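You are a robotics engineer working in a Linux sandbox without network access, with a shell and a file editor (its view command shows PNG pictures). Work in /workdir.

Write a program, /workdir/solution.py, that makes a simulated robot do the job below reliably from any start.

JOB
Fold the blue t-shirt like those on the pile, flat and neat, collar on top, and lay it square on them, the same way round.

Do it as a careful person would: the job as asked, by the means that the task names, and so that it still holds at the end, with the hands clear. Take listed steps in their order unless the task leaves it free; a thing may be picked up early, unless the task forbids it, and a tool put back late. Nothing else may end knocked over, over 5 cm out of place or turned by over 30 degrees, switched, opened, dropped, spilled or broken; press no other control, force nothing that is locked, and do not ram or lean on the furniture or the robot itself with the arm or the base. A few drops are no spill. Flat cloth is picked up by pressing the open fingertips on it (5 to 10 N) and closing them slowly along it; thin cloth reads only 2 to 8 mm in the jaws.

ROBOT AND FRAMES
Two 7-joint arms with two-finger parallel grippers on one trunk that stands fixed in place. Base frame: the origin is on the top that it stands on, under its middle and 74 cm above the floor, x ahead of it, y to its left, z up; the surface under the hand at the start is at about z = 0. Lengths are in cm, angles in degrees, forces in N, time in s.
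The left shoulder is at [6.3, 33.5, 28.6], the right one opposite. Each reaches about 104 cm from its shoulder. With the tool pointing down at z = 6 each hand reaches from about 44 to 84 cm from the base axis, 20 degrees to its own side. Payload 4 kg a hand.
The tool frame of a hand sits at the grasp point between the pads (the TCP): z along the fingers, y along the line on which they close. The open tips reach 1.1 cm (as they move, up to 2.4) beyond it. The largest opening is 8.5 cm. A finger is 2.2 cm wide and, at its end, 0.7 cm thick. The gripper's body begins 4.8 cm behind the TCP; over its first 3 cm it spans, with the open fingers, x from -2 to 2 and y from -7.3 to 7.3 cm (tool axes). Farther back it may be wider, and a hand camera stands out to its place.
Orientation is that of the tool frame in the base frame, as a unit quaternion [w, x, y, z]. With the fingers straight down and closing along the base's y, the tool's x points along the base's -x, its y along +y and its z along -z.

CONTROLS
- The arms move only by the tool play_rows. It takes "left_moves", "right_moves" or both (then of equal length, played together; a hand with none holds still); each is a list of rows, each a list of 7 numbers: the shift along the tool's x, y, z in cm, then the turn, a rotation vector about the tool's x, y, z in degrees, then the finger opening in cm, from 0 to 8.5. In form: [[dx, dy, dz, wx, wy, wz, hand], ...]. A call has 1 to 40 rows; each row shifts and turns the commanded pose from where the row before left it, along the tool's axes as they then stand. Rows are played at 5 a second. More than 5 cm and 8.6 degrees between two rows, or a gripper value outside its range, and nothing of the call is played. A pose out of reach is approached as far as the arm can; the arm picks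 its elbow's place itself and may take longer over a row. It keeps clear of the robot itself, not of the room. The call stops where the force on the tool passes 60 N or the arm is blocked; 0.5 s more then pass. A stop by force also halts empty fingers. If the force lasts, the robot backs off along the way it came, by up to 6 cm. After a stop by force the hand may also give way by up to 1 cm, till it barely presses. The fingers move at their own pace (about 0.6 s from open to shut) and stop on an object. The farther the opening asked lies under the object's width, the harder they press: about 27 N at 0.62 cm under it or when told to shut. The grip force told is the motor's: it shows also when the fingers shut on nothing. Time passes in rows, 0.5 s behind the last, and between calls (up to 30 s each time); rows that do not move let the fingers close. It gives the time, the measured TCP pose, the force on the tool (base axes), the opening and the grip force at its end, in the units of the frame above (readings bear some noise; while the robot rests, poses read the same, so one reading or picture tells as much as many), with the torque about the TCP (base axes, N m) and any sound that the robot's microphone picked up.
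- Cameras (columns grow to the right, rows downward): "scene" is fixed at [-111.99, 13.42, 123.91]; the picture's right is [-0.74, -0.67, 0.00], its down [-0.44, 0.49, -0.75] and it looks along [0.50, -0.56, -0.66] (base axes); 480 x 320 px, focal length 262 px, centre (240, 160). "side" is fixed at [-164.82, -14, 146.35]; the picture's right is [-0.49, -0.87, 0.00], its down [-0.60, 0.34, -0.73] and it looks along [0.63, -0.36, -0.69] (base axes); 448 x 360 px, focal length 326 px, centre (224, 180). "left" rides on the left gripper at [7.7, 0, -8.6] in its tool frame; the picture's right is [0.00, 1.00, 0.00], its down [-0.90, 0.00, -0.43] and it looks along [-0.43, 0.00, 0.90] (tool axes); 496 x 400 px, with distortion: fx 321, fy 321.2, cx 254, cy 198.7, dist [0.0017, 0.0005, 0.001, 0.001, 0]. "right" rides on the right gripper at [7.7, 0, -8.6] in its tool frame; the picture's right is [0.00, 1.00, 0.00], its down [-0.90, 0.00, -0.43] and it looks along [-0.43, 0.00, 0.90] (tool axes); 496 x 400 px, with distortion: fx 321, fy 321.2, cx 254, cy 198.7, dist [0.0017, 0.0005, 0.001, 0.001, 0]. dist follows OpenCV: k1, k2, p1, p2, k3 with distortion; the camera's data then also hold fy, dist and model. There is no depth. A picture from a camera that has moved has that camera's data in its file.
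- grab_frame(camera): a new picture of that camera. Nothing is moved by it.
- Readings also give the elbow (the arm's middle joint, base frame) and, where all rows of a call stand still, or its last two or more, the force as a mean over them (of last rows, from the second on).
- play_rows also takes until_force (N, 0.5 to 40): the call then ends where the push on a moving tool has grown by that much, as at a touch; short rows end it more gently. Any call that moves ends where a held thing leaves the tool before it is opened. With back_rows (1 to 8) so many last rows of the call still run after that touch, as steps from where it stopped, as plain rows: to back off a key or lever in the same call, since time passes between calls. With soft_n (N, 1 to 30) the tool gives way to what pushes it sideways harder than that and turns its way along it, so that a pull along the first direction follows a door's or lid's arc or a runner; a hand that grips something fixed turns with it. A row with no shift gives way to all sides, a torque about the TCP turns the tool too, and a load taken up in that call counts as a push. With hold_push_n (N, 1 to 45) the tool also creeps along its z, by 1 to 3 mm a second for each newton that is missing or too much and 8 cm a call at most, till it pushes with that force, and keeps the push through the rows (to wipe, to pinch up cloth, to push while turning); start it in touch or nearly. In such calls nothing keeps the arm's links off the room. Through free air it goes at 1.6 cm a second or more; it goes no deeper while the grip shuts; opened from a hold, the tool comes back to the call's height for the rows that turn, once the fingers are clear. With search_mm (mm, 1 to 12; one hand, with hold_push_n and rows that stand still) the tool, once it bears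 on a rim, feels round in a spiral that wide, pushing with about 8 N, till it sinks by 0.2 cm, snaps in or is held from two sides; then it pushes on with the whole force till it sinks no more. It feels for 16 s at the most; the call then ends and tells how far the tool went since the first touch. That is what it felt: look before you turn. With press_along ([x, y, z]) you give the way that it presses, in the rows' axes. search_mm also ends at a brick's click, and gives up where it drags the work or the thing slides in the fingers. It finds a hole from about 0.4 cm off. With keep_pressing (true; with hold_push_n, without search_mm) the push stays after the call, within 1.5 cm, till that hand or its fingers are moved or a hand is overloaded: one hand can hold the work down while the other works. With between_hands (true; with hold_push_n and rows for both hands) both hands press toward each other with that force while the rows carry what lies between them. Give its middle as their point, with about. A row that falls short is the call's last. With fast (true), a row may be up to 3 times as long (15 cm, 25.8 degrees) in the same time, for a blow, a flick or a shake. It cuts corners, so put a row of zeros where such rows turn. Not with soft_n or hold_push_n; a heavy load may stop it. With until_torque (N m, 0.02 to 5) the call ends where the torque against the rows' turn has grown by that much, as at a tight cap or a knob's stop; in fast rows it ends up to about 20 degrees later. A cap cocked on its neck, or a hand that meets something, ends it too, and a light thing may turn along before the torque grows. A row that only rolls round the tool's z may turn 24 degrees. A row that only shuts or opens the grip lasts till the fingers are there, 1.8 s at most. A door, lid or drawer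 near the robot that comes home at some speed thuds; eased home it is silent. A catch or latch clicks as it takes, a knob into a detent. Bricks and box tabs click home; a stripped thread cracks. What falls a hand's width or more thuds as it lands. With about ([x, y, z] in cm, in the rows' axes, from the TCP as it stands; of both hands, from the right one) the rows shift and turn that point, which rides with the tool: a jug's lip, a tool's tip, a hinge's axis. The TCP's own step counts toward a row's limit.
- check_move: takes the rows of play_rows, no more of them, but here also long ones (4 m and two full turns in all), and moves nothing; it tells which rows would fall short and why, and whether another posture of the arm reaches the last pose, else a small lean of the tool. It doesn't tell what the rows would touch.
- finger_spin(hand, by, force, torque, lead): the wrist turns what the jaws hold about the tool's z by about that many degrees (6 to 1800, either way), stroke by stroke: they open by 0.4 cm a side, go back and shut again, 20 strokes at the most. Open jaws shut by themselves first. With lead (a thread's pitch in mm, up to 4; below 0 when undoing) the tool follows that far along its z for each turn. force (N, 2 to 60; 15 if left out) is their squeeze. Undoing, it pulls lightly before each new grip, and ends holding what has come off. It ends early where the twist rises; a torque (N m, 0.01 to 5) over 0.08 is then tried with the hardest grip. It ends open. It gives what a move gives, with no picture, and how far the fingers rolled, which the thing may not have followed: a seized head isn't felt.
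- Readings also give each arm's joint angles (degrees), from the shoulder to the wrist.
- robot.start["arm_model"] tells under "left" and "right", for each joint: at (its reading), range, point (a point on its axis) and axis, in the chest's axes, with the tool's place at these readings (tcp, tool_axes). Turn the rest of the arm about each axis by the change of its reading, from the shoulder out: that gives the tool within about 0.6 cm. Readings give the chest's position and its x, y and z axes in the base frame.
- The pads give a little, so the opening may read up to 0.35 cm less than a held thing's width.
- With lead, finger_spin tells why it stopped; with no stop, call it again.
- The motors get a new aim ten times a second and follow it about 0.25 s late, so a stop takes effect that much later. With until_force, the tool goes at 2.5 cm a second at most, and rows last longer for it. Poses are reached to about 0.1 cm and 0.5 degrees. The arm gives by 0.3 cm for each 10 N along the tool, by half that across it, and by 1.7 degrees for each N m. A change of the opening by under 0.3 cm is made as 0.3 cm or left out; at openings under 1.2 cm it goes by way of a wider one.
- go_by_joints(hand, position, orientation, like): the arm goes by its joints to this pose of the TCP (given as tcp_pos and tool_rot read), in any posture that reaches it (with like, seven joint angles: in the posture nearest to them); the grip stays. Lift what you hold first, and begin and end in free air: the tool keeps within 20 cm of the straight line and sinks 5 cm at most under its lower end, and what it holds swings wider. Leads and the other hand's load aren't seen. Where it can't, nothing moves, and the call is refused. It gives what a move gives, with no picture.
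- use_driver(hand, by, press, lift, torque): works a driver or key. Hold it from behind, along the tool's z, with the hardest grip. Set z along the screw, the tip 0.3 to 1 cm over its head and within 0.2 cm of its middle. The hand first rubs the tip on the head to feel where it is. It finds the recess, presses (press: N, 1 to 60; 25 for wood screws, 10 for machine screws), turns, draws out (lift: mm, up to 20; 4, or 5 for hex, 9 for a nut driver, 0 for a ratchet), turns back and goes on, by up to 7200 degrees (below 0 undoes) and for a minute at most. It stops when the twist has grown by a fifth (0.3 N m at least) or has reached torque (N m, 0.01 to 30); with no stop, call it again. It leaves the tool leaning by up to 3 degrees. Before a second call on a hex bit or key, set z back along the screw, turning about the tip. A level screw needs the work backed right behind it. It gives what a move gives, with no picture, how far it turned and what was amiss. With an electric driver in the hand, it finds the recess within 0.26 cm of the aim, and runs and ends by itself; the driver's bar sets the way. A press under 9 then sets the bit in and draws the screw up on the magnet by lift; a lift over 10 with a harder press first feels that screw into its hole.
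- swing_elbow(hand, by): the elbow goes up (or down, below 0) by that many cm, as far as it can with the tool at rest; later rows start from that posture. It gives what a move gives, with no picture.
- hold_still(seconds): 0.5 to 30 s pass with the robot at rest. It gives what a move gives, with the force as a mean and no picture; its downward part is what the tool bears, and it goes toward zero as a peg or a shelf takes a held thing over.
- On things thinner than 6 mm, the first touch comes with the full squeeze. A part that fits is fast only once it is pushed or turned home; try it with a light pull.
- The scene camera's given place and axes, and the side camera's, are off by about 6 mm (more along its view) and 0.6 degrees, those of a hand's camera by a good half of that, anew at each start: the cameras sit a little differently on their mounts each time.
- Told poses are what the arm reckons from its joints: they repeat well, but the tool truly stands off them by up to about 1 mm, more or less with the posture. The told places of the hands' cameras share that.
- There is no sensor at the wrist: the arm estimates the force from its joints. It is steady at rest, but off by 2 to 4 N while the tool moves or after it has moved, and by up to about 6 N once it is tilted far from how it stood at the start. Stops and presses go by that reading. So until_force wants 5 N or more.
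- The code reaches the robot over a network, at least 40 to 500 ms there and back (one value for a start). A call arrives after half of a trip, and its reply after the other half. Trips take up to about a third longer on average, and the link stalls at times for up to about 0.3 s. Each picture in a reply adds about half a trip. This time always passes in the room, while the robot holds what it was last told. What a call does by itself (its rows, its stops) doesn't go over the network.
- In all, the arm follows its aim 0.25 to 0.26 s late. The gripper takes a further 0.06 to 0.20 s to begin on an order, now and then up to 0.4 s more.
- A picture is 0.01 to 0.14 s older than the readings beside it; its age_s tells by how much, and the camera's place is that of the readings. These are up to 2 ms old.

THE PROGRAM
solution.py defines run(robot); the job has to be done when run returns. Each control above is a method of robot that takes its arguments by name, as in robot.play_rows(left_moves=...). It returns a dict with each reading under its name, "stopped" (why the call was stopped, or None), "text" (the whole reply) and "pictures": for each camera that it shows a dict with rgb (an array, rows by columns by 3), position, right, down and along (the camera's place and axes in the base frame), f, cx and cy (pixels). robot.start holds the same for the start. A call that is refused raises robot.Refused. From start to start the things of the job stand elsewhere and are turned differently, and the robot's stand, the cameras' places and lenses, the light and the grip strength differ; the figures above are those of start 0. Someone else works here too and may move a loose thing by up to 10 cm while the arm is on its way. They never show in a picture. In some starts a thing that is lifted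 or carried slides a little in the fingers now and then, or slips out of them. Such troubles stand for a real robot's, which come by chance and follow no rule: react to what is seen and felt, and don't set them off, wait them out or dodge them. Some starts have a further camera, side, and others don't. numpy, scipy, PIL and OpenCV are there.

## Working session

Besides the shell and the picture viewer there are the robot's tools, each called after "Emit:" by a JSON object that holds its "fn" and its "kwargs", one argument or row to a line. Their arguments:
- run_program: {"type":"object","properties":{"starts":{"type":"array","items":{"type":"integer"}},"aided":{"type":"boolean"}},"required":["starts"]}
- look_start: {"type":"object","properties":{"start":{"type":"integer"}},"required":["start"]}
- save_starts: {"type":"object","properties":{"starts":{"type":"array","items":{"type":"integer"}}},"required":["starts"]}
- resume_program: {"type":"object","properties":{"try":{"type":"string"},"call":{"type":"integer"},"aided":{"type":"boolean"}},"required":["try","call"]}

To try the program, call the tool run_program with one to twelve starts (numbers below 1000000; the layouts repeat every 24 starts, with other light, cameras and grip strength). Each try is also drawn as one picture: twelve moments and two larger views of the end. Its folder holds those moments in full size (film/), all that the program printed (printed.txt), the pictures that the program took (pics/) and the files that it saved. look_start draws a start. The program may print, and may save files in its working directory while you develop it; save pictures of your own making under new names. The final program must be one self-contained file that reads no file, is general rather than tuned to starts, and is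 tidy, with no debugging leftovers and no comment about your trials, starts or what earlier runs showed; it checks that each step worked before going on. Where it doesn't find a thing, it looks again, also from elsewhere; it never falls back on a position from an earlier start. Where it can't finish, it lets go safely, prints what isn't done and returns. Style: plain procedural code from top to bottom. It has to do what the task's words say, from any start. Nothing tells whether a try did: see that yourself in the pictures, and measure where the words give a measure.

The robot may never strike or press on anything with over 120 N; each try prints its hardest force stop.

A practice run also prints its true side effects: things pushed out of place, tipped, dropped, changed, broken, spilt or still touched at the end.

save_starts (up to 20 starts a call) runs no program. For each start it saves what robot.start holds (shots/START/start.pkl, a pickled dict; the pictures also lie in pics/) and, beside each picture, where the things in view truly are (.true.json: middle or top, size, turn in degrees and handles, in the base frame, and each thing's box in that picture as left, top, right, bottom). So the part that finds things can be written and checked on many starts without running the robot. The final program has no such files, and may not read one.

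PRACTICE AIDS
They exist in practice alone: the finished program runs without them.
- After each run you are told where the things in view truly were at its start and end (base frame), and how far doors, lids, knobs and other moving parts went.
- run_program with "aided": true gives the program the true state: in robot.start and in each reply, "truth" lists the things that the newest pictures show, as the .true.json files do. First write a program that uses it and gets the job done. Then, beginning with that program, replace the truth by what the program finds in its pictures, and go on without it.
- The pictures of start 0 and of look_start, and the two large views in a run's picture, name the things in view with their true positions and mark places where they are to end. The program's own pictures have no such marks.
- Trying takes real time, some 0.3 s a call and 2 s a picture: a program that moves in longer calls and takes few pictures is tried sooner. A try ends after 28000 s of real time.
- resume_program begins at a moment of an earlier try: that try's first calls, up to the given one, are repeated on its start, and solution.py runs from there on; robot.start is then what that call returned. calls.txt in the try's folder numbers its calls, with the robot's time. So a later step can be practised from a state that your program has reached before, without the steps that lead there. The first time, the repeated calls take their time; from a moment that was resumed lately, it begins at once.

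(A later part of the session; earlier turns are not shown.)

View /workdir/v/a.png

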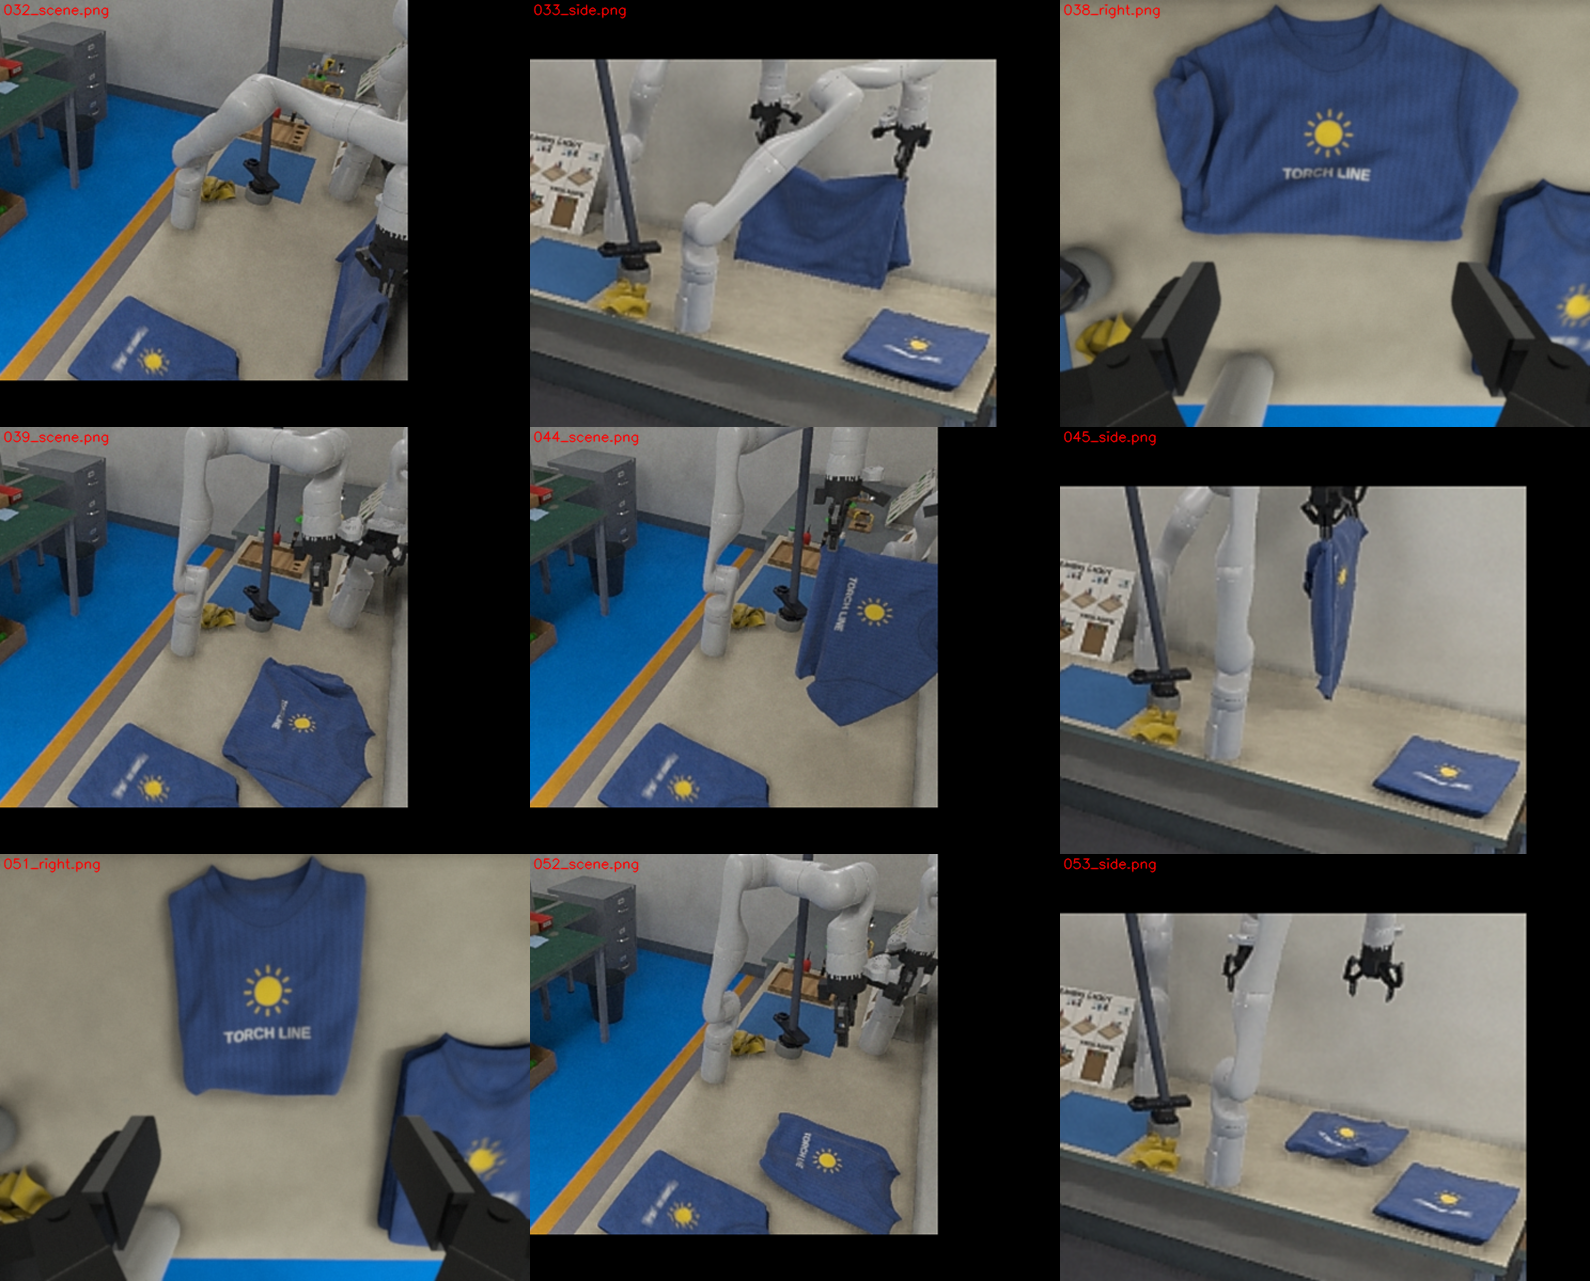

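```bash
cd /workdir && ls && cat mk.sh && wc -l *.py
```

```text
core.py
dbg.py
e1.py
e2.py
e3.py
e4.py
fake.py
layouts.pkl
lib0.py
mk.sh
mont.py
motion.py
orth.py
pics
runs
shots
show.py
solution.py
start0
t1.py
util.py
v
walltest.py
#!/bin/bash
cat core.py motion.py dbg.py "$@" > solution.py && python3 -c "import ast;ast.parse(open('solution.py').read())"
  197 core.py
   44 dbg.py
   71 e1.py
   33 e2.py
   24 e3.py
   37 e4.py
   33 fake.py
  114 lib0.py
   14 mont.py
  243 motion.py
    6 orth.py
   16 show.py
  521 solution.py
   12 t1.py
   41 util.py
   31 walltest.py
 1437 total
```

```bash
cd /workdir && cat core.py motion.py dbg.py
```

```text
"""Fold the crumpled blue t-shirt and lay it on the pile of folded ones."""
import cv2
import numpy as np
from scipy.spatial.transform import Rotation

HANDS = ("left", "right")
SHOULDER = {"left": np.array([6.0, 33.0, 28.6]), "right": np.array([6.0, -33.0, 28.6])}
UPPER_ARM, FOREARM, HAND_LENGTH = 42.1, 31.4, 31.0
CAMERA_IN_TOOL = np.array([7.7, 0.0, -8.6])
SIGHT_IN_TOOL = np.array([-0.25, 0.0, 0.97])    # the middle of what the fingers leave of the picture
TIP = 2.35          # shut fingertips beyond the TCP
PX = 5.0            # pixels per cm in top views

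state = {}


class Trouble(Exception):
    """A step did not work."""


def unit(v):
    v = np.asarray(v, float)
    return v / max(np.linalg.norm(v), 1e-9)


def heading(v):
    return np.degrees(np.arctan2(v[1], v[0]))


def direction(degrees):
    return np.array([np.cos(np.radians(degrees)), np.sin(np.radians(degrees))])


def left_of(v):
    return np.array([-v[1], v[0]])


def wrap(degrees):
    return (degrees + 180.0) % 360.0 - 180.0


# ---------------------------------------------------------------- seeing

def project(cam, points):
    d = np.asarray(points, float) - np.asarray(cam["position"])
    depth = d @ np.asarray(cam["along"])
    safe = np.maximum(depth, 1e-3)
    x, y = d @ np.asarray(cam["right"]) / safe, d @ np.asarray(cam["down"]) / safe
    if cam.get("dist") is not None:
        k1, k2, p1, p2, k3 = cam["dist"]
        r = np.minimum(x * x + y * y, 2.0)
        g = 1 + k1 * r + k2 * r * r + k3 * r ** 3
        x, y = (x * g + 2 * p1 * x * y + p2 * (r + 2 * x * x),
                y * g + p1 * (r + 2 * y * y) + 2 * p2 * x * y)
    uv = np.stack([cam["cx"] + cam["f"] * x, cam["cy"] + cam.get("fy", cam["f"]) * y], -1)
    uv[depth < 1] = -1000
    return uv


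def to_plane(cam, u, v, z):
    rays = (np.outer((u - cam["cx"]) / cam["f"], cam["right"])
            + np.outer((v - cam["cy"]) / cam.get("fy", cam["f"]), cam["down"]) + cam["along"])
    reach = (z - cam["position"][2]) / np.minimum(rays[:, 2:], -1e-3)
    return (np.asarray(cam["position"]) + rays * reach)[:, :2]


def colours(rgb):
    """Masks of the blue cloth and of the yellow print."""
    r, g, b = cv2.split(cv2.GaussianBlur(rgb.astype(np.float32), (0, 0), 0.8))
    blue = (b - r > 0.16 * (b + r) + 3) & (b > g * 1.12)
    yellow = (r - b > 0.3 * (r + b)) & (g > 0.7 * r) & (r > 90)
    return blue, yellow


def clear_of_fingers(cam):
    """Mask of the part of a picture that the hand's own fingers leave free."""
    height, width = cam["rgb"].shape[:2]
    free = np.ones((height, width), np.uint8)
    free[:2] = free[-2:] = 0
    free[:, :2] = free[:, -2:] = 0
    if cam.get("dist") is not None:
        dark = cv2.GaussianBlur(cam["rgb"], (0, 0), 1.5).astype(int)
        dark = (dark.max(2) < 75) & (dark[..., 2] - dark[..., 0] < 10)
        dark[:int(cam["cy"])] = False
        count, labels, stats, _ = cv2.connectedComponentsWithStats(
            cv2.morphologyEx(dark.astype(np.uint8), cv2.MORPH_CLOSE, np.ones((9, 9), np.uint8)))
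        for i in range(1, count):
            if stats[i, cv2.CC_STAT_TOP] + stats[i, cv2.CC_STAT_HEIGHT] > height - 5:
                free[cv2.dilate((labels == i).astype(np.uint8), np.ones((21, 21), np.uint8)) > 0] = 0
    return free


def top_view(cams, middle, half, z):
    """The plane at height z as seen from above; rows run along the base's x, columns along its y."""
    steps = (np.arange(int(2 * half * PX)) + 0.5) / PX - half
    x, y = np.meshgrid(middle[0] + steps, middle[1] + steps, indexing="ij")
    points = np.stack([x, y, np.full_like(x, z)], -1)
    rgb, best = np.zeros(x.shape + (3,), np.uint8), np.zeros(x.shape)
    for cam in cams:
        uv = project(cam, points).astype(np.float32)
        free = cv2.remap(clear_of_fingers(cam), uv[..., 0], uv[..., 1], cv2.INTER_NEAREST)
        steep = free * (cam["position"][2] - z) / np.linalg.norm(points - cam["position"], axis=-1)
        take = steep > best
        rgb[take] = cv2.remap(cam["rgb"], uv[..., 0], uv[..., 1], cv2.INTER_LINEAR)[take]
        best = np.maximum(best, steep)
    blue, yellow = colours(rgb)
    seen = best > 0
    return {"rgb": rgb, "seen": seen, "blue": blue & seen, "yellow": yellow & seen,
            "xy": points[..., :2], "origin": points[0, 0, :2]}


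def at(view, layer, xy):
    index = np.rint((np.asarray(xy) - view["origin"]) * PX).astype(int)
    index = np.clip(index, 0, layer.shape[0] - 1)
    return layer[index[..., 0], index[..., 1]]


def disc(radius):
    size = 2 * int(round(radius * PX)) + 1
    return cv2.getStructuringElement(cv2.MORPH_ELLIPSE, (size, size))


def blobs(mask, least_area):
    """Filled connected pieces of a mask, the largest first."""
    contours, _ = cv2.findContours(mask.astype(np.uint8), cv2.RETR_EXTERNAL, cv2.CHAIN_APPROX_NONE)
    found = []
    for contour in sorted(contours, key=cv2.contourArea, reverse=True):
        if cv2.contourArea(contour) >= least_area * PX * PX:
            found.append(cv2.drawContours(np.zeros(mask.shape, np.uint8), [contour], -1, 1, -1) > 0)
    return found


def outline(view, mask, spacing=0.25):
    """A blob's rim as evenly spaced points, counter-clockwise, and which of them are truly its rim."""
    contours, _ = cv2.findContours(mask.astype(np.uint8), cv2.RETR_EXTERNAL, cv2.CHAIN_APPROX_NONE)
    rim = max(contours, key=cv2.contourArea)[:, 0, ::-1] / PX + view["origin"]
    rim = (np.roll(rim, 1, 0) + rim + np.roll(rim, -1, 0)) / 3
    if np.sum(rim[:, 0] * np.roll(rim[:, 1], -1) - rim[:, 1] * np.roll(rim[:, 0], -1)) < 0:
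        rim = rim[::-1]
    closed = np.vstack([rim, rim[:1]])
    length = np.r_[0, np.cumsum(np.linalg.norm(np.diff(closed, axis=0), axis=1))]
    marks = np.arange(0, length[-1], spacing)
    rim = np.c_[np.interp(marks, length, closed[:, 0]), np.interp(marks, length, closed[:, 1])]
    inner = cv2.erode(view["seen"].astype(np.uint8), disc(0.6), borderValue=0)
    return rim, at(view, inner, rim) > 0


def fit_line(points):
    middle = points.mean(0)
    _, spread, axes = np.linalg.svd(points - middle, full_matrices=False)
    along = axes[0] * np.sign(axes[0] @ (points[-1] - points[0]) + 1e-9)
    return middle, along, spread[1] / np.sqrt(len(points))


def square_corners(rim, real, arm=7.0, slack=16.0, rough=0.16):
    """Convex corners of about a right angle with two straight edges."""
    n, k = len(rim), int(arm / 0.25)
    back, ahead = np.roll(rim, k, 0) - rim, np.roll(rim, -k, 0) - rim
    angle = np.degrees(np.arctan2(ahead[:, 0] * back[:, 1] - ahead[:, 1] * back[:, 0],
                                  (ahead * back).sum(1))) % 360
    found = []
    for i in np.nonzero(angle < 125)[0]:
        near = np.arange(i - k, i + k + 1) % n
        if angle[i] > angle[near[k // 2:-(k // 2)]].min() or not real[near].all():
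            continue
        p, a, rough_a = fit_line(rim[near[k - 3::-1]])
        q, b, rough_b = fit_line(rim[near[k + 3:]])
        spread = np.degrees(np.arccos(np.clip(a @ b, -1, 1)))
        if abs(spread - 90) < slack and max(rough_a, rough_b) < rough:
            tip = p + a * np.linalg.solve(np.c_[a, -b], q - p)[0]
            found.append({"tip": tip, "back": a, "ahead": b, "index": i,
                          "flaw": abs(spread - 90) / slack + (rough_a + rough_b) / rough})
    return found


def find_wall(cams):
    """The wall's foot: a thin dark line with plain, light surfaces on both sides."""
    points, weights = [], []
    for cam in cams:
        rgb = cv2.GaussianBlur(cam["rgb"].astype(np.float32), (0, 0), 1.2)
        grey = rgb.mean(2)
        closed = cv2.morphologyEx(grey, cv2.MORPH_CLOSE, np.ones((15, 15), np.uint8))
        plain = ((rgb.max(2) - rgb.min(2) < 0.36 * rgb.max(2)) & (closed > 0.6 * np.median(grey))
                 & (rgb[..., 2] < 1.1 * rgb[..., 0]))
        plain = cv2.erode(plain.astype(np.uint8) & clear_of_fingers(cam), np.ones((21, 21), np.uint8))
        depth = 1 - grey / np.maximum(closed, 1)
        v, u = np.nonzero((depth > 0.06) & (plain > 0))
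        points.append(to_plane(cam, u, v, 0.0))
        weights.append(np.minimum(depth[v, u], 0.25))
    points, weights = np.vstack(points), np.concatenate(weights)
    best = (0.0, 0.0, 0.0)
    for angle in np.arange(-90, 90, 0.5):
        votes, edges = np.histogram(points @ direction(angle), np.arange(20, 110, 0.25), weights=weights)
        votes = np.convolve(votes, np.ones(3), "same")
        if votes.max() > best[0]:
            best = (votes.max(), angle, edges[votes.argmax()] + 0.125)
    return (direction(best[1]), best[2]) if best[0] > 25 else None


# ---------------------------------------------------------------- moving
# A pose is [x, y, z, lean x, lean y, yaw]: the fingers lean from straight down toward
# (lean x, lean y), in degrees, and the yaw is not wrapped, as the wrist has end stops.

def rotation(pose):
    pose = np.asarray(pose, float)
    lean = Rotation.from_rotvec(pose[..., [4, 3, 2]] * [1, -1, 0], degrees=True)
    spin = Rotation.from_rotvec(pose[..., [5, 5, 5]] * [0, 0, 1], degrees=True)
    return lean * spin * Rotation.from_euler("y", 180, degrees=True)


def other(hand):
    return HANDS[hand == "left"]


def note(reply):
    """Take over the readings of a reply."""
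    for hand in HANDS:
        tcp = np.array(reply[hand + "_tcp_pos"], float)
        turn = Rotation.from_quat(np.roll(reply[hand + "_tool_rot"], -1))
        axis = turn.apply([0, 0, 1])
        lean = unit(axis[:2]) * np.degrees(np.arccos(np.clip(-axis[2], -1, 1)))
        yaw = heading((Rotation.from_rotvec([-lean[1], lean[0], 0], degrees=True) * turn).apply([-1, 0, 0]))
        if hand in state["pose"]:
            expected = state["pose"][hand][5]
        else:
            last_joint = reply[hand + "_joint angles"][6] * (1 if hand == "right" else -1)
            expected = heading(tcp - HAND_LENGTH * axis - SHOULDER[hand]) + 180 + last_joint
        state["pose"][hand] = np.r_[tcp, lean, expected + wrap(yaw - expected)]
        state["opening"][hand] = reply[hand + "_opening"]
    state["reply"] = reply
    return reply


def from_wall(xy):
    return state["wall"][1] - np.asarray(xy)[..., :2] @ state["wall"][0]


def arm_joints(hand, poses):
    """Elbow and wrist of an arm that keeps its elbow up, the tool's axis, and the wrist's distance."""
    axis = rotation(poses).apply([0, 0, 1])
    wrist = poses[:, :3] - HAND_LENGTH * axis
    span = np.linalg.norm(wrist - SHOULDER[hand], axis=1, keepdims=True)
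    out = (wrist - SHOULDER[hand]) / span
    up = np.array([0, 0, 1.0]) - out * out[:, 2:]
    up /= np.maximum(np.linalg.norm(up, axis=1, keepdims=True), 1e-6)
    held = np.clip(span, 11, UPPER_ARM + FOREARM - 0.1)
    ahead = (UPPER_ARM ** 2 - FOREARM ** 2 + held ** 2) / (2 * held)
    elbow = SHOULDER[hand] + out * ahead + up * np.sqrt(np.maximum(UPPER_ARM ** 2 - ahead ** 2, 0))
    return elbow, wrist, axis, span[:, 0]


def arm_points(hand, poses):
    """Points along the arm, from the shoulder to the gripper's body."""
    elbow, wrist, axis, _ = arm_joints(hand, poses)
    shoulder, palm = np.broadcast_to(SHOULDER[hand], elbow.shape), poses[:, :3] - 7 * axis
    links = ((shoulder, elbow, 6), (elbow, wrist, 5), (wrist, palm, 4))
    return np.stack([shoulder] + [a + (b - a) * (i + 1) / n for a, b, n in links for i in range(n)], 1)


def strain(hand, poses, beside=None):
    """How near each pose takes the arm to its limits, the wall, the table, the mast and the other arm."""
    def over(x):
        return np.maximum(x, 0) ** 2

    elbow, wrist, axis, span = arm_joints(hand, poses)
    points = arm_points(hand, poses)
    camera = poses[:, :3] + rotation(poses).apply(CAMERA_IN_TOOL)
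    forearm = (wrist - elbow) / np.linalg.norm(wrist - elbow, axis=1, keepdims=True)
    bend = np.degrees(np.arccos(np.clip((forearm * axis).sum(1), -1, 1)))
    out = wrist - SHOULDER[hand]
    roll = poses[:, 5] - np.degrees(np.arctan2(out[:, 1], out[:, 0]))
    cost = 4 * over(span - 69.5) + 4 * over(27.5 - span) + 0.3 * over(bend - 106)
    cost += over(17 - np.hypot(out[:, 0], out[:, 1])) + 0.2 * over(np.abs(roll - 180) - 155)
    cost += 0.02 * over(np.abs(poses[:, 5] - roll) - 110)
    cost += 3 * over(9 - from_wall(points).min(1)) + 3 * over(6 - from_wall(camera))
    cost += 3 * over(np.minimum(poses[:, 2] + 3, 9) - camera[:, 2])
    cost += 2 * over(12.5 - np.hypot(points[..., 0], points[..., 1]).min(1))
    rival = SHOULDER[other(hand)] + np.outer([-24, -16, -8, 0], [0, 0, 1])
    if beside is not None:
        rival = np.vstack([rival, arm_points(other(hand), beside[None])[0]])
    own = np.concatenate([points, camera[:, None]], 1)
    cost += over(16 - np.linalg.norm(own[:, :, None] - rival, axis=-1).min((1, 2)))
    return cost


def carry_pose(hand, xyz, yaw, beside=None, like=None, lean=(0.0, 0.0)):
    """The least strained pose at a point, leaning any way."""
    size, way = [a.ravel() for a in np.meshgrid(np.arange(0, 101, 4.0), np.radians(np.arange(0, 360, 7.5)))]
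    poses = np.c_[np.tile(xyz, (len(size), 1)), size * np.cos(way), size * np.sin(way), np.full(len(size), yaw)]
    cost = strain(hand, poses, beside) + 0.003 * ((poses[:, 3:5] - lean) ** 2).sum(1)
    if like is not None:
        cost += 0.003 * ((poses[:, 3:5] - like[3:5]) ** 2).sum(1)
    return poses[cost.argmin()]


def level_pose(hand, xyz, yaws, beside=None, like=None):
    """The least strained pose at a point with both fingertips level."""
    yaw, size = [a.ravel() for a in np.meshgrid(np.asarray(yaws, float), np.arange(-60, 61, 2.5))]
    poses = np.c_[np.tile(xyz, (len(yaw), 1)), (size * direction(yaw)).T, yaw]
    cost = strain(hand, poses, beside) + 0.003 * size ** 2
    if like is not None:
        cost += 0.0002 * (yaw - like) ** 2
    return poses[cost.argmin()]


def view_pose(hand, xy, height, yaws, beside=None):
    """The least strained pose whose camera looks steeply down on a point of the table."""
    yaw, size, slant = [a.ravel() for a in np.meshgrid(
        np.asarray(yaws, float), np.arange(-50, 31, 5.0), np.arange(-15, 16, 7.5))]
    poses = np.c_[np.zeros((len(yaw), 3)), (size * direction(yaw) + slant * direction(yaw + 90)).T, yaw]
    sight = rotation(poses).apply(SIGHT_IN_TOOL)
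    poses[:, :3] = np.r_[xy, 0] - height * sight - rotation(poses).apply(CAMERA_IN_TOOL)
    cost = strain(hand, poses, beside) + 40 * (1 + sight[:, 2])
    return poses[cost.argmin()]


def moved(pose, shift):
    return pose + np.r_[shift, 0, 0, 0]


def steps_through(ways, pace):
    """Cut the hands' ways, given by equally many poses, into poses one row apart."""
    at_now = {hand: state["pose"][hand] for hand in ways}
    steps = {hand: [] for hand in ways}
    for leg in zip(*ways.values()):
        goal = dict(zip(ways, leg))
        changes = [goal[hand] - at_now[hand] for hand in ways]
        count = int(np.ceil(max(max(np.linalg.norm(c[:3]) / pace, np.linalg.norm(c[3:5]) / 9.0,
                                    abs(c[5]) / 15.0, 0.01) for c in changes)))
        for hand, change in zip(ways, changes):
            steps[hand] += [at_now[hand] + change * (i + 1) / count for i in range(count)]
        at_now = goal
    return steps


def play(steps, grips=None, **options):
    """Play poses one row apart; grips holds an opening, or one for each row, for a hand."""
    count = len(next(iter(steps.values())))
    grips = {hand: np.broadcast_to((grips or {}).get(hand, state["grip"][hand]), count) for hand in steps}
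    for first in range(0, count, 40):
        moves = {}
        for hand, poses in steps.items():
            rows, before = [], state["pose"][hand]
            for pose, grip in zip(poses[first:first + 40], grips[hand][first:first + 40]):
                back = rotation(before).inv()
                rows.append([*back.apply(pose[:3] - before[:3]).tolist(),
                             *(back * rotation(pose)).as_rotvec(degrees=True).tolist(), float(grip)])
                before = pose
            moves[hand + "_moves"] = rows
            state["grip"][hand] = rows[-1][6]
            state["pose"][hand] = before
        reply = note(state["robot"].play_rows(**moves, **(options or {"fast": True})))
        log("play")
        if reply["stopped"] and "until_force" not in options:
            raise Trouble("a move was stopped: %s" % reply["stopped"])


def travel(ways, grips=None, pace=5.0):
    play(steps_through(ways, pace), grips)


def picture(hand):
    reply = state["robot"].grab_frame(camera=hand)
    log_truth(reply)
    cam = dict(reply["pictures"][hand])
    cam["position"] = np.asarray(cam["position"], float)
    return cam


def touch_height(pose):
    """Height of the TCP over a surface on which the fingertips rest."""
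    lean = np.radians(np.linalg.norm(pose[3:5]))
    return TIP * np.cos(lean) + 1.0 * np.sin(lean)


def pinch(poses, gap=4.0, surface=0.0, drift=None):
    """Come down on the cloth with open fingers and gather it; a hand may drift as it closes."""
    low = {hand: np.r_[pose[:2], surface + touch_height(pose), pose[3:]] for hand, pose in poses.items()}
    steps = steps_through({hand: [moved(pose, [0, 0, 2.5])] for hand, pose in low.items()}, 5.0)
    coming = len(next(iter(steps.values())))
    heights = [1.0, 0.3, -0.1, -0.12, -0.1, -0.06, -0.02, 0.02, 0.05, 0.07, 0.09]
    shut = np.array([0, 0, 0, 0, 0.2, 0.4, 0.6, 0.8, 1, 1, 1])
    for hand, pose in low.items():
        way = (drift or {}).get(hand, np.zeros(2))
        steps[hand] += [moved(pose, np.r_[way * s, h]) for s, h in zip(shut, heights)]
    play(steps, {hand: gap * (1 - np.r_[np.zeros(coming), shut]) for hand in poses})


def pose_of(position, turn, near_yaw):
    """Poses from rotations, with the yaw nearest to the given one."""
    axis = turn.apply([0, 0, 1])
    size = np.degrees(np.arccos(np.clip(-axis[..., 2:], -1, 1)))
    lean = axis[..., :2] / np.maximum(np.linalg.norm(axis[..., :2], axis=-1, keepdims=True), 1e-9) * size
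    upright = Rotation.from_rotvec(lean[..., [1, 0, 0]] * [-1, 1, 0], degrees=True) * turn
    side = upright.apply([-1, 0, 0])
    yaw = near_yaw + wrap(np.degrees(np.arctan2(side[..., 1], side[..., 0])) - near_yaw)
    return np.concatenate([position, lean, yaw[..., None]], -1)


def hinged_pose(hand, tip, grasp, turn=0.0, beside=None, like=None, toward=None):
    """The least strained pose of a hand that holds a fold; the fold is a hinge for it."""
    hinge, skew = [a.ravel() for a in np.meshgrid(np.arange(-84, 85, 4.0), np.arange(-28, 29, 4.0))]
    turns = (Rotation.from_euler("z", turn, degrees=True)
             * Rotation.from_rotvec(np.outer(hinge, np.r_[direction(grasp[5]), 0]), degrees=True)
             * rotation(grasp) * Rotation.from_rotvec(np.outer(skew, [0, 1, 0]), degrees=True))
    poses = pose_of(tip - TIP * turns.apply([0, 0, 1]), turns, grasp[5] + turn)
    wanted = 0.0 if toward is None else toward @ direction(grasp[5] + turn + 90)
    cost = strain(hand, poses, beside) + 0.002 * (hinge - wanted) ** 2 + 0.05 * skew ** 2
    if like is not None:
        cost += 0.002 * ((poses[:, 3:5] - like[3:5]) ** 2).sum(1)
    return poses[cost.argmin()]


def carry(grasps, stations, pace=4.0):
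    """Take a fold held at two places through stations of (left tip, right tip, wanted lean)."""
    ways = {hand: [] for hand in HANDS}
    last = dict(state["pose"])
    first = heading(grasps["left"][:2] - grasps["right"][:2])
    for left, right, toward in stations:
        turn = wrap(heading(left - right) - first)
        draft = hinged_pose("right", right, grasps["right"], turn, None, last["right"], toward)
        last["left"] = hinged_pose("left", left, grasps["left"], turn, draft, last["left"], toward)
        last["right"] = hinged_pose("right", right, grasps["right"], turn, last["left"], last["right"], toward)
        for hand in HANDS:
            ways[hand].append(last[hand])
    travel(ways, None, pace)


def let_go(hands=HANDS, gap=3.0, rise=10.0):
    """Open, then draw back along the fingers and up."""
    steps = {}
    for hand in hands:
        pose = state["pose"][hand]
        away = unit(np.array([0, 0, 0.7]) - rotation(pose).apply([0, 0, 1]))
        steps[hand] = [moved(pose, away * rise * share) for share in (0, 0, 0, 0.15, 0.5, 1)]
    play(steps, {hand: gap for hand in hands})


def tip_of(pose):
    return pose[:3] + TIP * rotation(pose).apply([0, 0, 1])


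import time
T0 = time.time()
TB = {}
def table(ang, D, pile):
    n = direction(ang); t = left_of(n)
    TB.update(n=n, t=t, D=D, u0=np.array(pile[:2]) @ t, ang=ang); state['wall'] = (n, D)
def T(u, w, z=None):
    p = TB['t'] * (u + TB['u0']) + TB['n'] * (TB['D'] - w)
    return p if z is None else np.r_[p, z]
def UW(p):
    p = np.array(p, float)
    if not TB: return p[:3].round(1).tolist()
    return np.r_[p[:2] @ TB['t'] - TB['u0'], TB['D'] - p[:2] @ TB['n'], p[2:3]].round(1).tolist()
def log(tag):
    r = state['reply']
    print(f"[{time.time()-T0:.0f}s t={r.get('t')}] {tag}", r['stopped'] or '', *[f"{h[0]}:{UW(r[h+'_tcp_pos'])} {state['pose'][h][3:].round().astype(int).tolist()} Fz{r[h+'_ft_force'][2]} o{r[h+'_opening']}" for h in HANDS], *[f'{k}: {v}' for k, v in r.items() if 'reach' in k or 'sound' in k or 'short' in k or 'clear' in k], flush=True)
    print('      J', *[f"{np.round(r[h+'_joint angles']).astype(int).tolist()} dE{np.linalg.norm(arm_joints(h,state['pose'][h][None])[0][0]-r[h+'_elbow']):.0f} c{strain(h,state['pose'][h][None],state['pose'][other(h)])[0]:.0f}" for h in HANDS])
def log_truth(r):
    for t in r.get('truth', []):
        if t['name'] == 'blue t-shirt':
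            s = f"   own {[UW(c) for c in t['own_corners']]} neck {UW(t['neck'])} open {t['lies_open']} top {t['top_z']}"
            if s != state.get('tr'): print(s); state['tr'] = s
def begin(robot):
    state.update(robot=robot, pose={}, opening={}, grip={})
    note(robot.start)
    state['grip'] = {h: (0.0 if state['opening'][h] < 1.5 else min(8.5, state['opening'][h])) for h in HANDS}
def snap(*cams):
    for c in cams:
        try: picture(c)
        except state['robot'].Refused: pass
def C(h, u, w, z, yaw, beside=None, like=None, **k):
    return carry_pose(h, T(u, w, z), yaw + TB['ang'], beside, like, **k)
def pair(ways):
    """ways: list of ((u,w,z,yaw) left, (u,w,z,yaw) right)"""
    out = {'left': [], 'right': []}; l, r = state['pose']['left'], state['pose']['right']
    for a, b in ways:
        r0 = C('right', *b, like=r)
        l = C('left', *a, beside=r0, like=l); r = C('right', *b, beside=l, like=r)
        out['left'].append(l); out['right'].append(r)
    return out
def hold(s):
    note(state['robot'].hold_still(seconds=s)); log('hold')
```

```bash
cd /workdir && cat e1.py e3.py e4.py fake.py
```

```text
def hem_corner(cams, near, reach=8):
    v = top_view(cams, near, 22, 0.2)
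    found = []
    for b in blobs(v['blue'], 30):
        found += square_corners(*outline(v, b))
    found = [c for c in found if np.linalg.norm(c['tip'] - near) < reach]
    print('   corners', [(UW(c['tip']), round(c['flaw'], 2)) for c in found])
    return min(found, key=lambda c: c['flaw']) if found else None

def run(robot):
    begin(robot)
    P = robot.start['pictures']
    n, D = find_wall([P['left'], P['right']])
    tr = robot.start['truth']
    pile = max((t for t in tr if t['name'].startswith('folded')), key=lambda t: t['centre'][2])
    table(heading(n), D, pile['centre'])
    shirt = [t for t in tr if t['name'] == 'blue t-shirt'][0]
    A, B = [np.array(c[:2]) for c in shirt['own_corners'][:2]]
    print('wall', heading(n), D, 'A', UW(A), 'B', UW(B), 'R', UW(SHOULDER['right']), 'pole', UW([0, 0]), 'L', UW(SHOULDER['left']))
    ang = TB['ang']
    yaws = np.arange(-120, 400, 15.0)
    pr = view_pose('right', np.array(pile['centre'][:2]), 50, yaws[abs(yaws - state['pose']['right'][5]) < 100])
    pl = view_pose('left', (A + B) / 2 + 4 * n, 52, yaws[abs(yaws - state['pose']['left'][5]) < 130], pr)
    travel({'left': [pl], 'right': [pr]}, {'left': 8.5, 'right': 8.5}, 9)
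    cl = picture('left'); picture('right')
    a = hem_corner([cl], A); b = hem_corner([cl], B)
    spot = lambda c: c['tip'] + 2.8 * (c['back'] + c['ahead'])
    pa = spot(a) if a else A + 4 * unit(shirt['centre'][:2] - A)
    pb = spot(b) if b else B + 4 * unit(shirt['centre'][:2] - B)
    park = carry_pose('right', T(-2, 58, 35), state['pose']['right'][5])
    gl = level_pose('left', np.r_[pa, 2.4], np.arange(-90, 200, 5.0), park, like=60)
    up = lambda p, d: moved(p, -d * rotation(p).apply([0, 0, 1]))
    travel({'left': [moved(gl, [0, 0, 30]), moved(gl, [0, 0, 14])], 'right': [park, park]}, None, 9)
    a = hem_corner([picture('left')], A) or a
    if a: gl[:2] = spot(a)
    pinch({'left': gl})
    gr = level_pose('right', np.r_[pb, 2.4], np.arange(-60, 300, 5.0), like=80)
    ua, wa = UW(gl)[:2]
    wait = carry_pose('left', T(ua + 6, wa - 8, 12), gl[5] + 20, beside=moved(gr, [0, 0, 10]))
    gr = level_pose('right', np.r_[pb, 2.4], np.arange(-60, 300, 5.0), wait, like=80)
    travel({'left': [moved(gl, [0, 0, 6]), wait]})
    mid = carry_pose('right', T(35, 55, 35), (gr[5] + park[5]) / 2, wait)
    travel({'right': [mid, moved(gr, [0, 0, 14])]}, None, 9)
    b = hem_corner([picture('right')], B) or b
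    if b: gr[:2] = spot(b)
    snap('scene')
    pinch({'right': gr})
    ub, wb = UW(gr)[:2]
    pole = UW([0, 0]); uc = 56.0 if pole[1] > 55 else min(42.0, pole[0] - 30)
    yl, yr = wait[5] - ang, gr[5] - ang
    el, er = min(yl + 120, 230), min(yr + 220, 290)
    um = (ua + ub) / 2
    ways = [((ua + 6, wa - 10, 16, yl), (ub - 2, wb, 10, yr))]
    for k, (t, z, wm) in enumerate([(50, 22, 34), (90, 32, 30), (135, 44, 28), (180, 58, 24)]):
        c, s = np.cos(np.radians(t)), np.sin(np.radians(t)); f = t / 180; u = um + (uc - um) * f; r = 17 + 4 * f
        ways.append(((u - r * c, wm - r * s, z, yl + (el - yl) * f), (u + r * c, wm + r * s, z, yr + (er - yr) * f)))
    ways += [((uc + 21.5, 14, 82, el), (uc - 21.5, 14, 82, er))]
    travel(pair(ways))
    snap('scene', 'side')
    ways = [((uc + 21.5, w, z, el), (uc - 21.5, w, z, er)) for w, z in [(6, 78), (6, 69), (20, 54), (33, 40), (46, 26), (49, 18)]]
    travel(pair(ways))
    snap('scene')
    ways = [((uc + 21.5, w, z, el), (uc - 21.5, w, z, er)) for w, z in [(49, 6)]]
    travel(pair(ways))
    play({h: [state['pose'][h]] * 2 for h in HANDS}, {h: 4.0 for h in HANDS})
    pr = view_pose('right', T(uc - 5, 24), 55, [ang + 180])
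    pl = carry_pose('left', T(uc + 30, 25, 45), ang + 120, pr)
    travel({'left': [moved(state['pose']['left'], [0, 0, 15]), pl], 'right': [moved(state['pose']['right'], [0, 0, 15]), pr]}, {h: [4.0] * 0 or 8.5 for h in HANDS}, 9)
    snap('right', 'scene')


def run(robot):
    table(45, 44.125, (56.8, -60.3)); begin(robot)
    gl = level_pose('left', T(52, 38.5, 2.4), [135])
    gr = level_pose('right', T(28.5, 38.5, 2.4), [135], gl)
    travel({'left': [moved(gl, [0, 0, 12])], 'right': [moved(gr, [0, 0, 12])]}, {h: 5.0 for h in HANDS}, 8)
    pinch({'left': gl, 'right': gr}, gap=5.0)
    y = 90
    travel(pair([((52, w, z, y), (28.5, w, z, y)) for w, z in [(37, 8), (30, 22), (24, 36), (22, 48)]]), None, 4)
    snap('scene', 'side')
    Y = -direction(42); X = -left_of(Y); O = np.array([56.8, -60.3]) - 18.6 * Y
    S = lambda x, y: UW(O + x * X + y * Y)
    travel(pair([((32, 26, 48, y), (8.5, 26, 48, y)), ((*S(11.8, -1), 48, y), (*S(-11.8, -1), 48, y))]), None, 4)
    hold(0.5)
    snap('scene', 'side')
    travel(pair([((*S(11.8, a), z, y - 10), (*S(-11.8, a), z, y)) for a, z in [(-1, 43), (8, 33), (18, 23), (28, 13), (35, 7.5)]]), None, 3.5)
    snap('scene')
    l, r = state['pose']['left'], state['pose']['right']
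    play({'left': [l] * 3 + [moved(l, [-1, 2, 3]), moved(l, [-3, 7, 8]), moved(l, [-6, 15, 13])], 'right': [r] * 3 + [moved(r, [0, 0, z]) for z in (3, 8, 13)]}, {h: 3.0 for h in HANDS})
    pr = view_pose('right', T(0, 46), 50, [135])
    pl = carry_pose('left', T(50, 25, 30), 135, pr)
    travel({'left': [pl], 'right': [pr]}, {h: 8.5 for h in HANDS}, 9)
    snap('right', 'scene', 'side')


def grasp_line(pl, pr, gap=4.0, leans={}):
    along = heading(pl - pr); g = {}
    for h, p in (('left', pl), ('right', pr)):
        yaws = along + np.arange(-360, 541, 180)
        g[h] = level_pose(h, np.r_[p, 2.4], yaws, g.get('left'), like=state['pose'][h][5])
        if h in leans: g[h][3:5] = leans[h] * direction(along)
        g[h][:2] -= tip_of(g[h])[:2] - p
    travel({h: [moved(g[h], [0, 0, 10])] for h in HANDS}, {h: gap for h in HANDS}, 8)
    pinch(g, gap)
    return g

def overview(u=40, w=22):
    pr = view_pose('right', T(u, w), 55, [TB['ang'] + 180])
    pl = carry_pose('left', T(72, 18, 38), state['pose']['left'][5], pr)
    travel({'left': [pl], 'right': [pr]}, {h: 8.5 for h in HANDS}, 9)
    snap('right', 'scene')

def run(robot):
    table(45, 44.125, (56.8, -60.3)); begin(robot)
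    O = T(39.7, 2.3); Y = unit(T(40.6, 22.3) - O); X = -left_of(Y)
    S = lambda x, y, z=None: O + x * X + y * Y if z is None else np.r_[O + x * X + y * Y, z]
    g = grasp_line(S(20, 34.5), S(-20, 34.5))
    carry(g, [(S(20, y, z), S(-20, y, z), None) for y, z in [(33, 4), (22, 17), (6, 32)]])
    snap('scene', 'side')
    carry(g, [(S(20, y, z), S(-20, y, z), t) for y, z, t in [(6, 30, None), (20, 16, None), (31, 5, -20 * Y), (34.5, 1, -30 * Y)]], 3.5)
    let_go()
    overview()
    g = grasp_line(S(13.5, 7.5), S(13.5, 31.5))
    L = lambda u, z, t=None: (T(u, 10.5, z), T(u, 34.5, z), t)
    carry(g, [L(52, 5), L(46, 20), L(45, 52)])
    snap('scene', 'side')
    carry(g, [L(44, 50), L(21, 27), L(34, 14), L(44, 4.5, -20 * X), L(47.5, 1, -30 * X)], 3.5)
    let_go()
    overview(34)
    snap('side')
# kinematic stand-in for the robot: checks rows and prints strains
import sys,json,numpy as np,importlib
from util import *
from scipy.spatial.transform import Rotation as R
class Fake:
    class Refused(Exception): pass
    def __init__(s,n):
        s.start=start(n);tr=[]
        for c in ('scene','side','left','right'):
            try: tr+=json.load(open(f'shots/{n}/pics/000_{c}.true.json'))['things']
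            except Exception: pass
        s.start['truth']=tr;s.r=dict(s.start);s.t=0
    def play_rows(s,fast=False,**k):
        r=dict(s.r);n=0
        for h in ('left','right'):
            rows=k.get(h+'_moves')
            if not rows: continue
            n=len(rows);assert n<=40
            p=np.array(r[h+'_tcp_pos'],float);q=R.from_quat(np.roll(r[h+'_tool_rot'],-1))
            for x in rows:
                m=3 if fast else 1
                assert np.linalg.norm(x[:3])<=5*m and np.linalg.norm(x[3:6])<=8.6*m and 0<=x[6]<=8.5,x
                p=p+q.apply(x[:3]);q=q*R.from_rotvec(x[3:6],degrees=True)
            r[h+'_tcp_pos']=p.tolist();r[h+'_tool_rot']=np.roll(q.as_quat(),1).tolist();r[h+'_opening']=max(.36,x[6])
        s.t+=n*.2+.7;r['t']=round(s.t,1);s.r=r;return r
    def hold_still(s,seconds): s.t+=seconds;return s.r
    def grab_frame(s,camera):
        if camera not in s.start['pictures']: raise s.Refused()
        return {'pictures':s.start['pictures']}
if __name__=='__main__':
    import solution
    for n in sys.argv[1:]:
        print('=====',n);solution.TB.clear();solution.run(Fake(int(n)))
```

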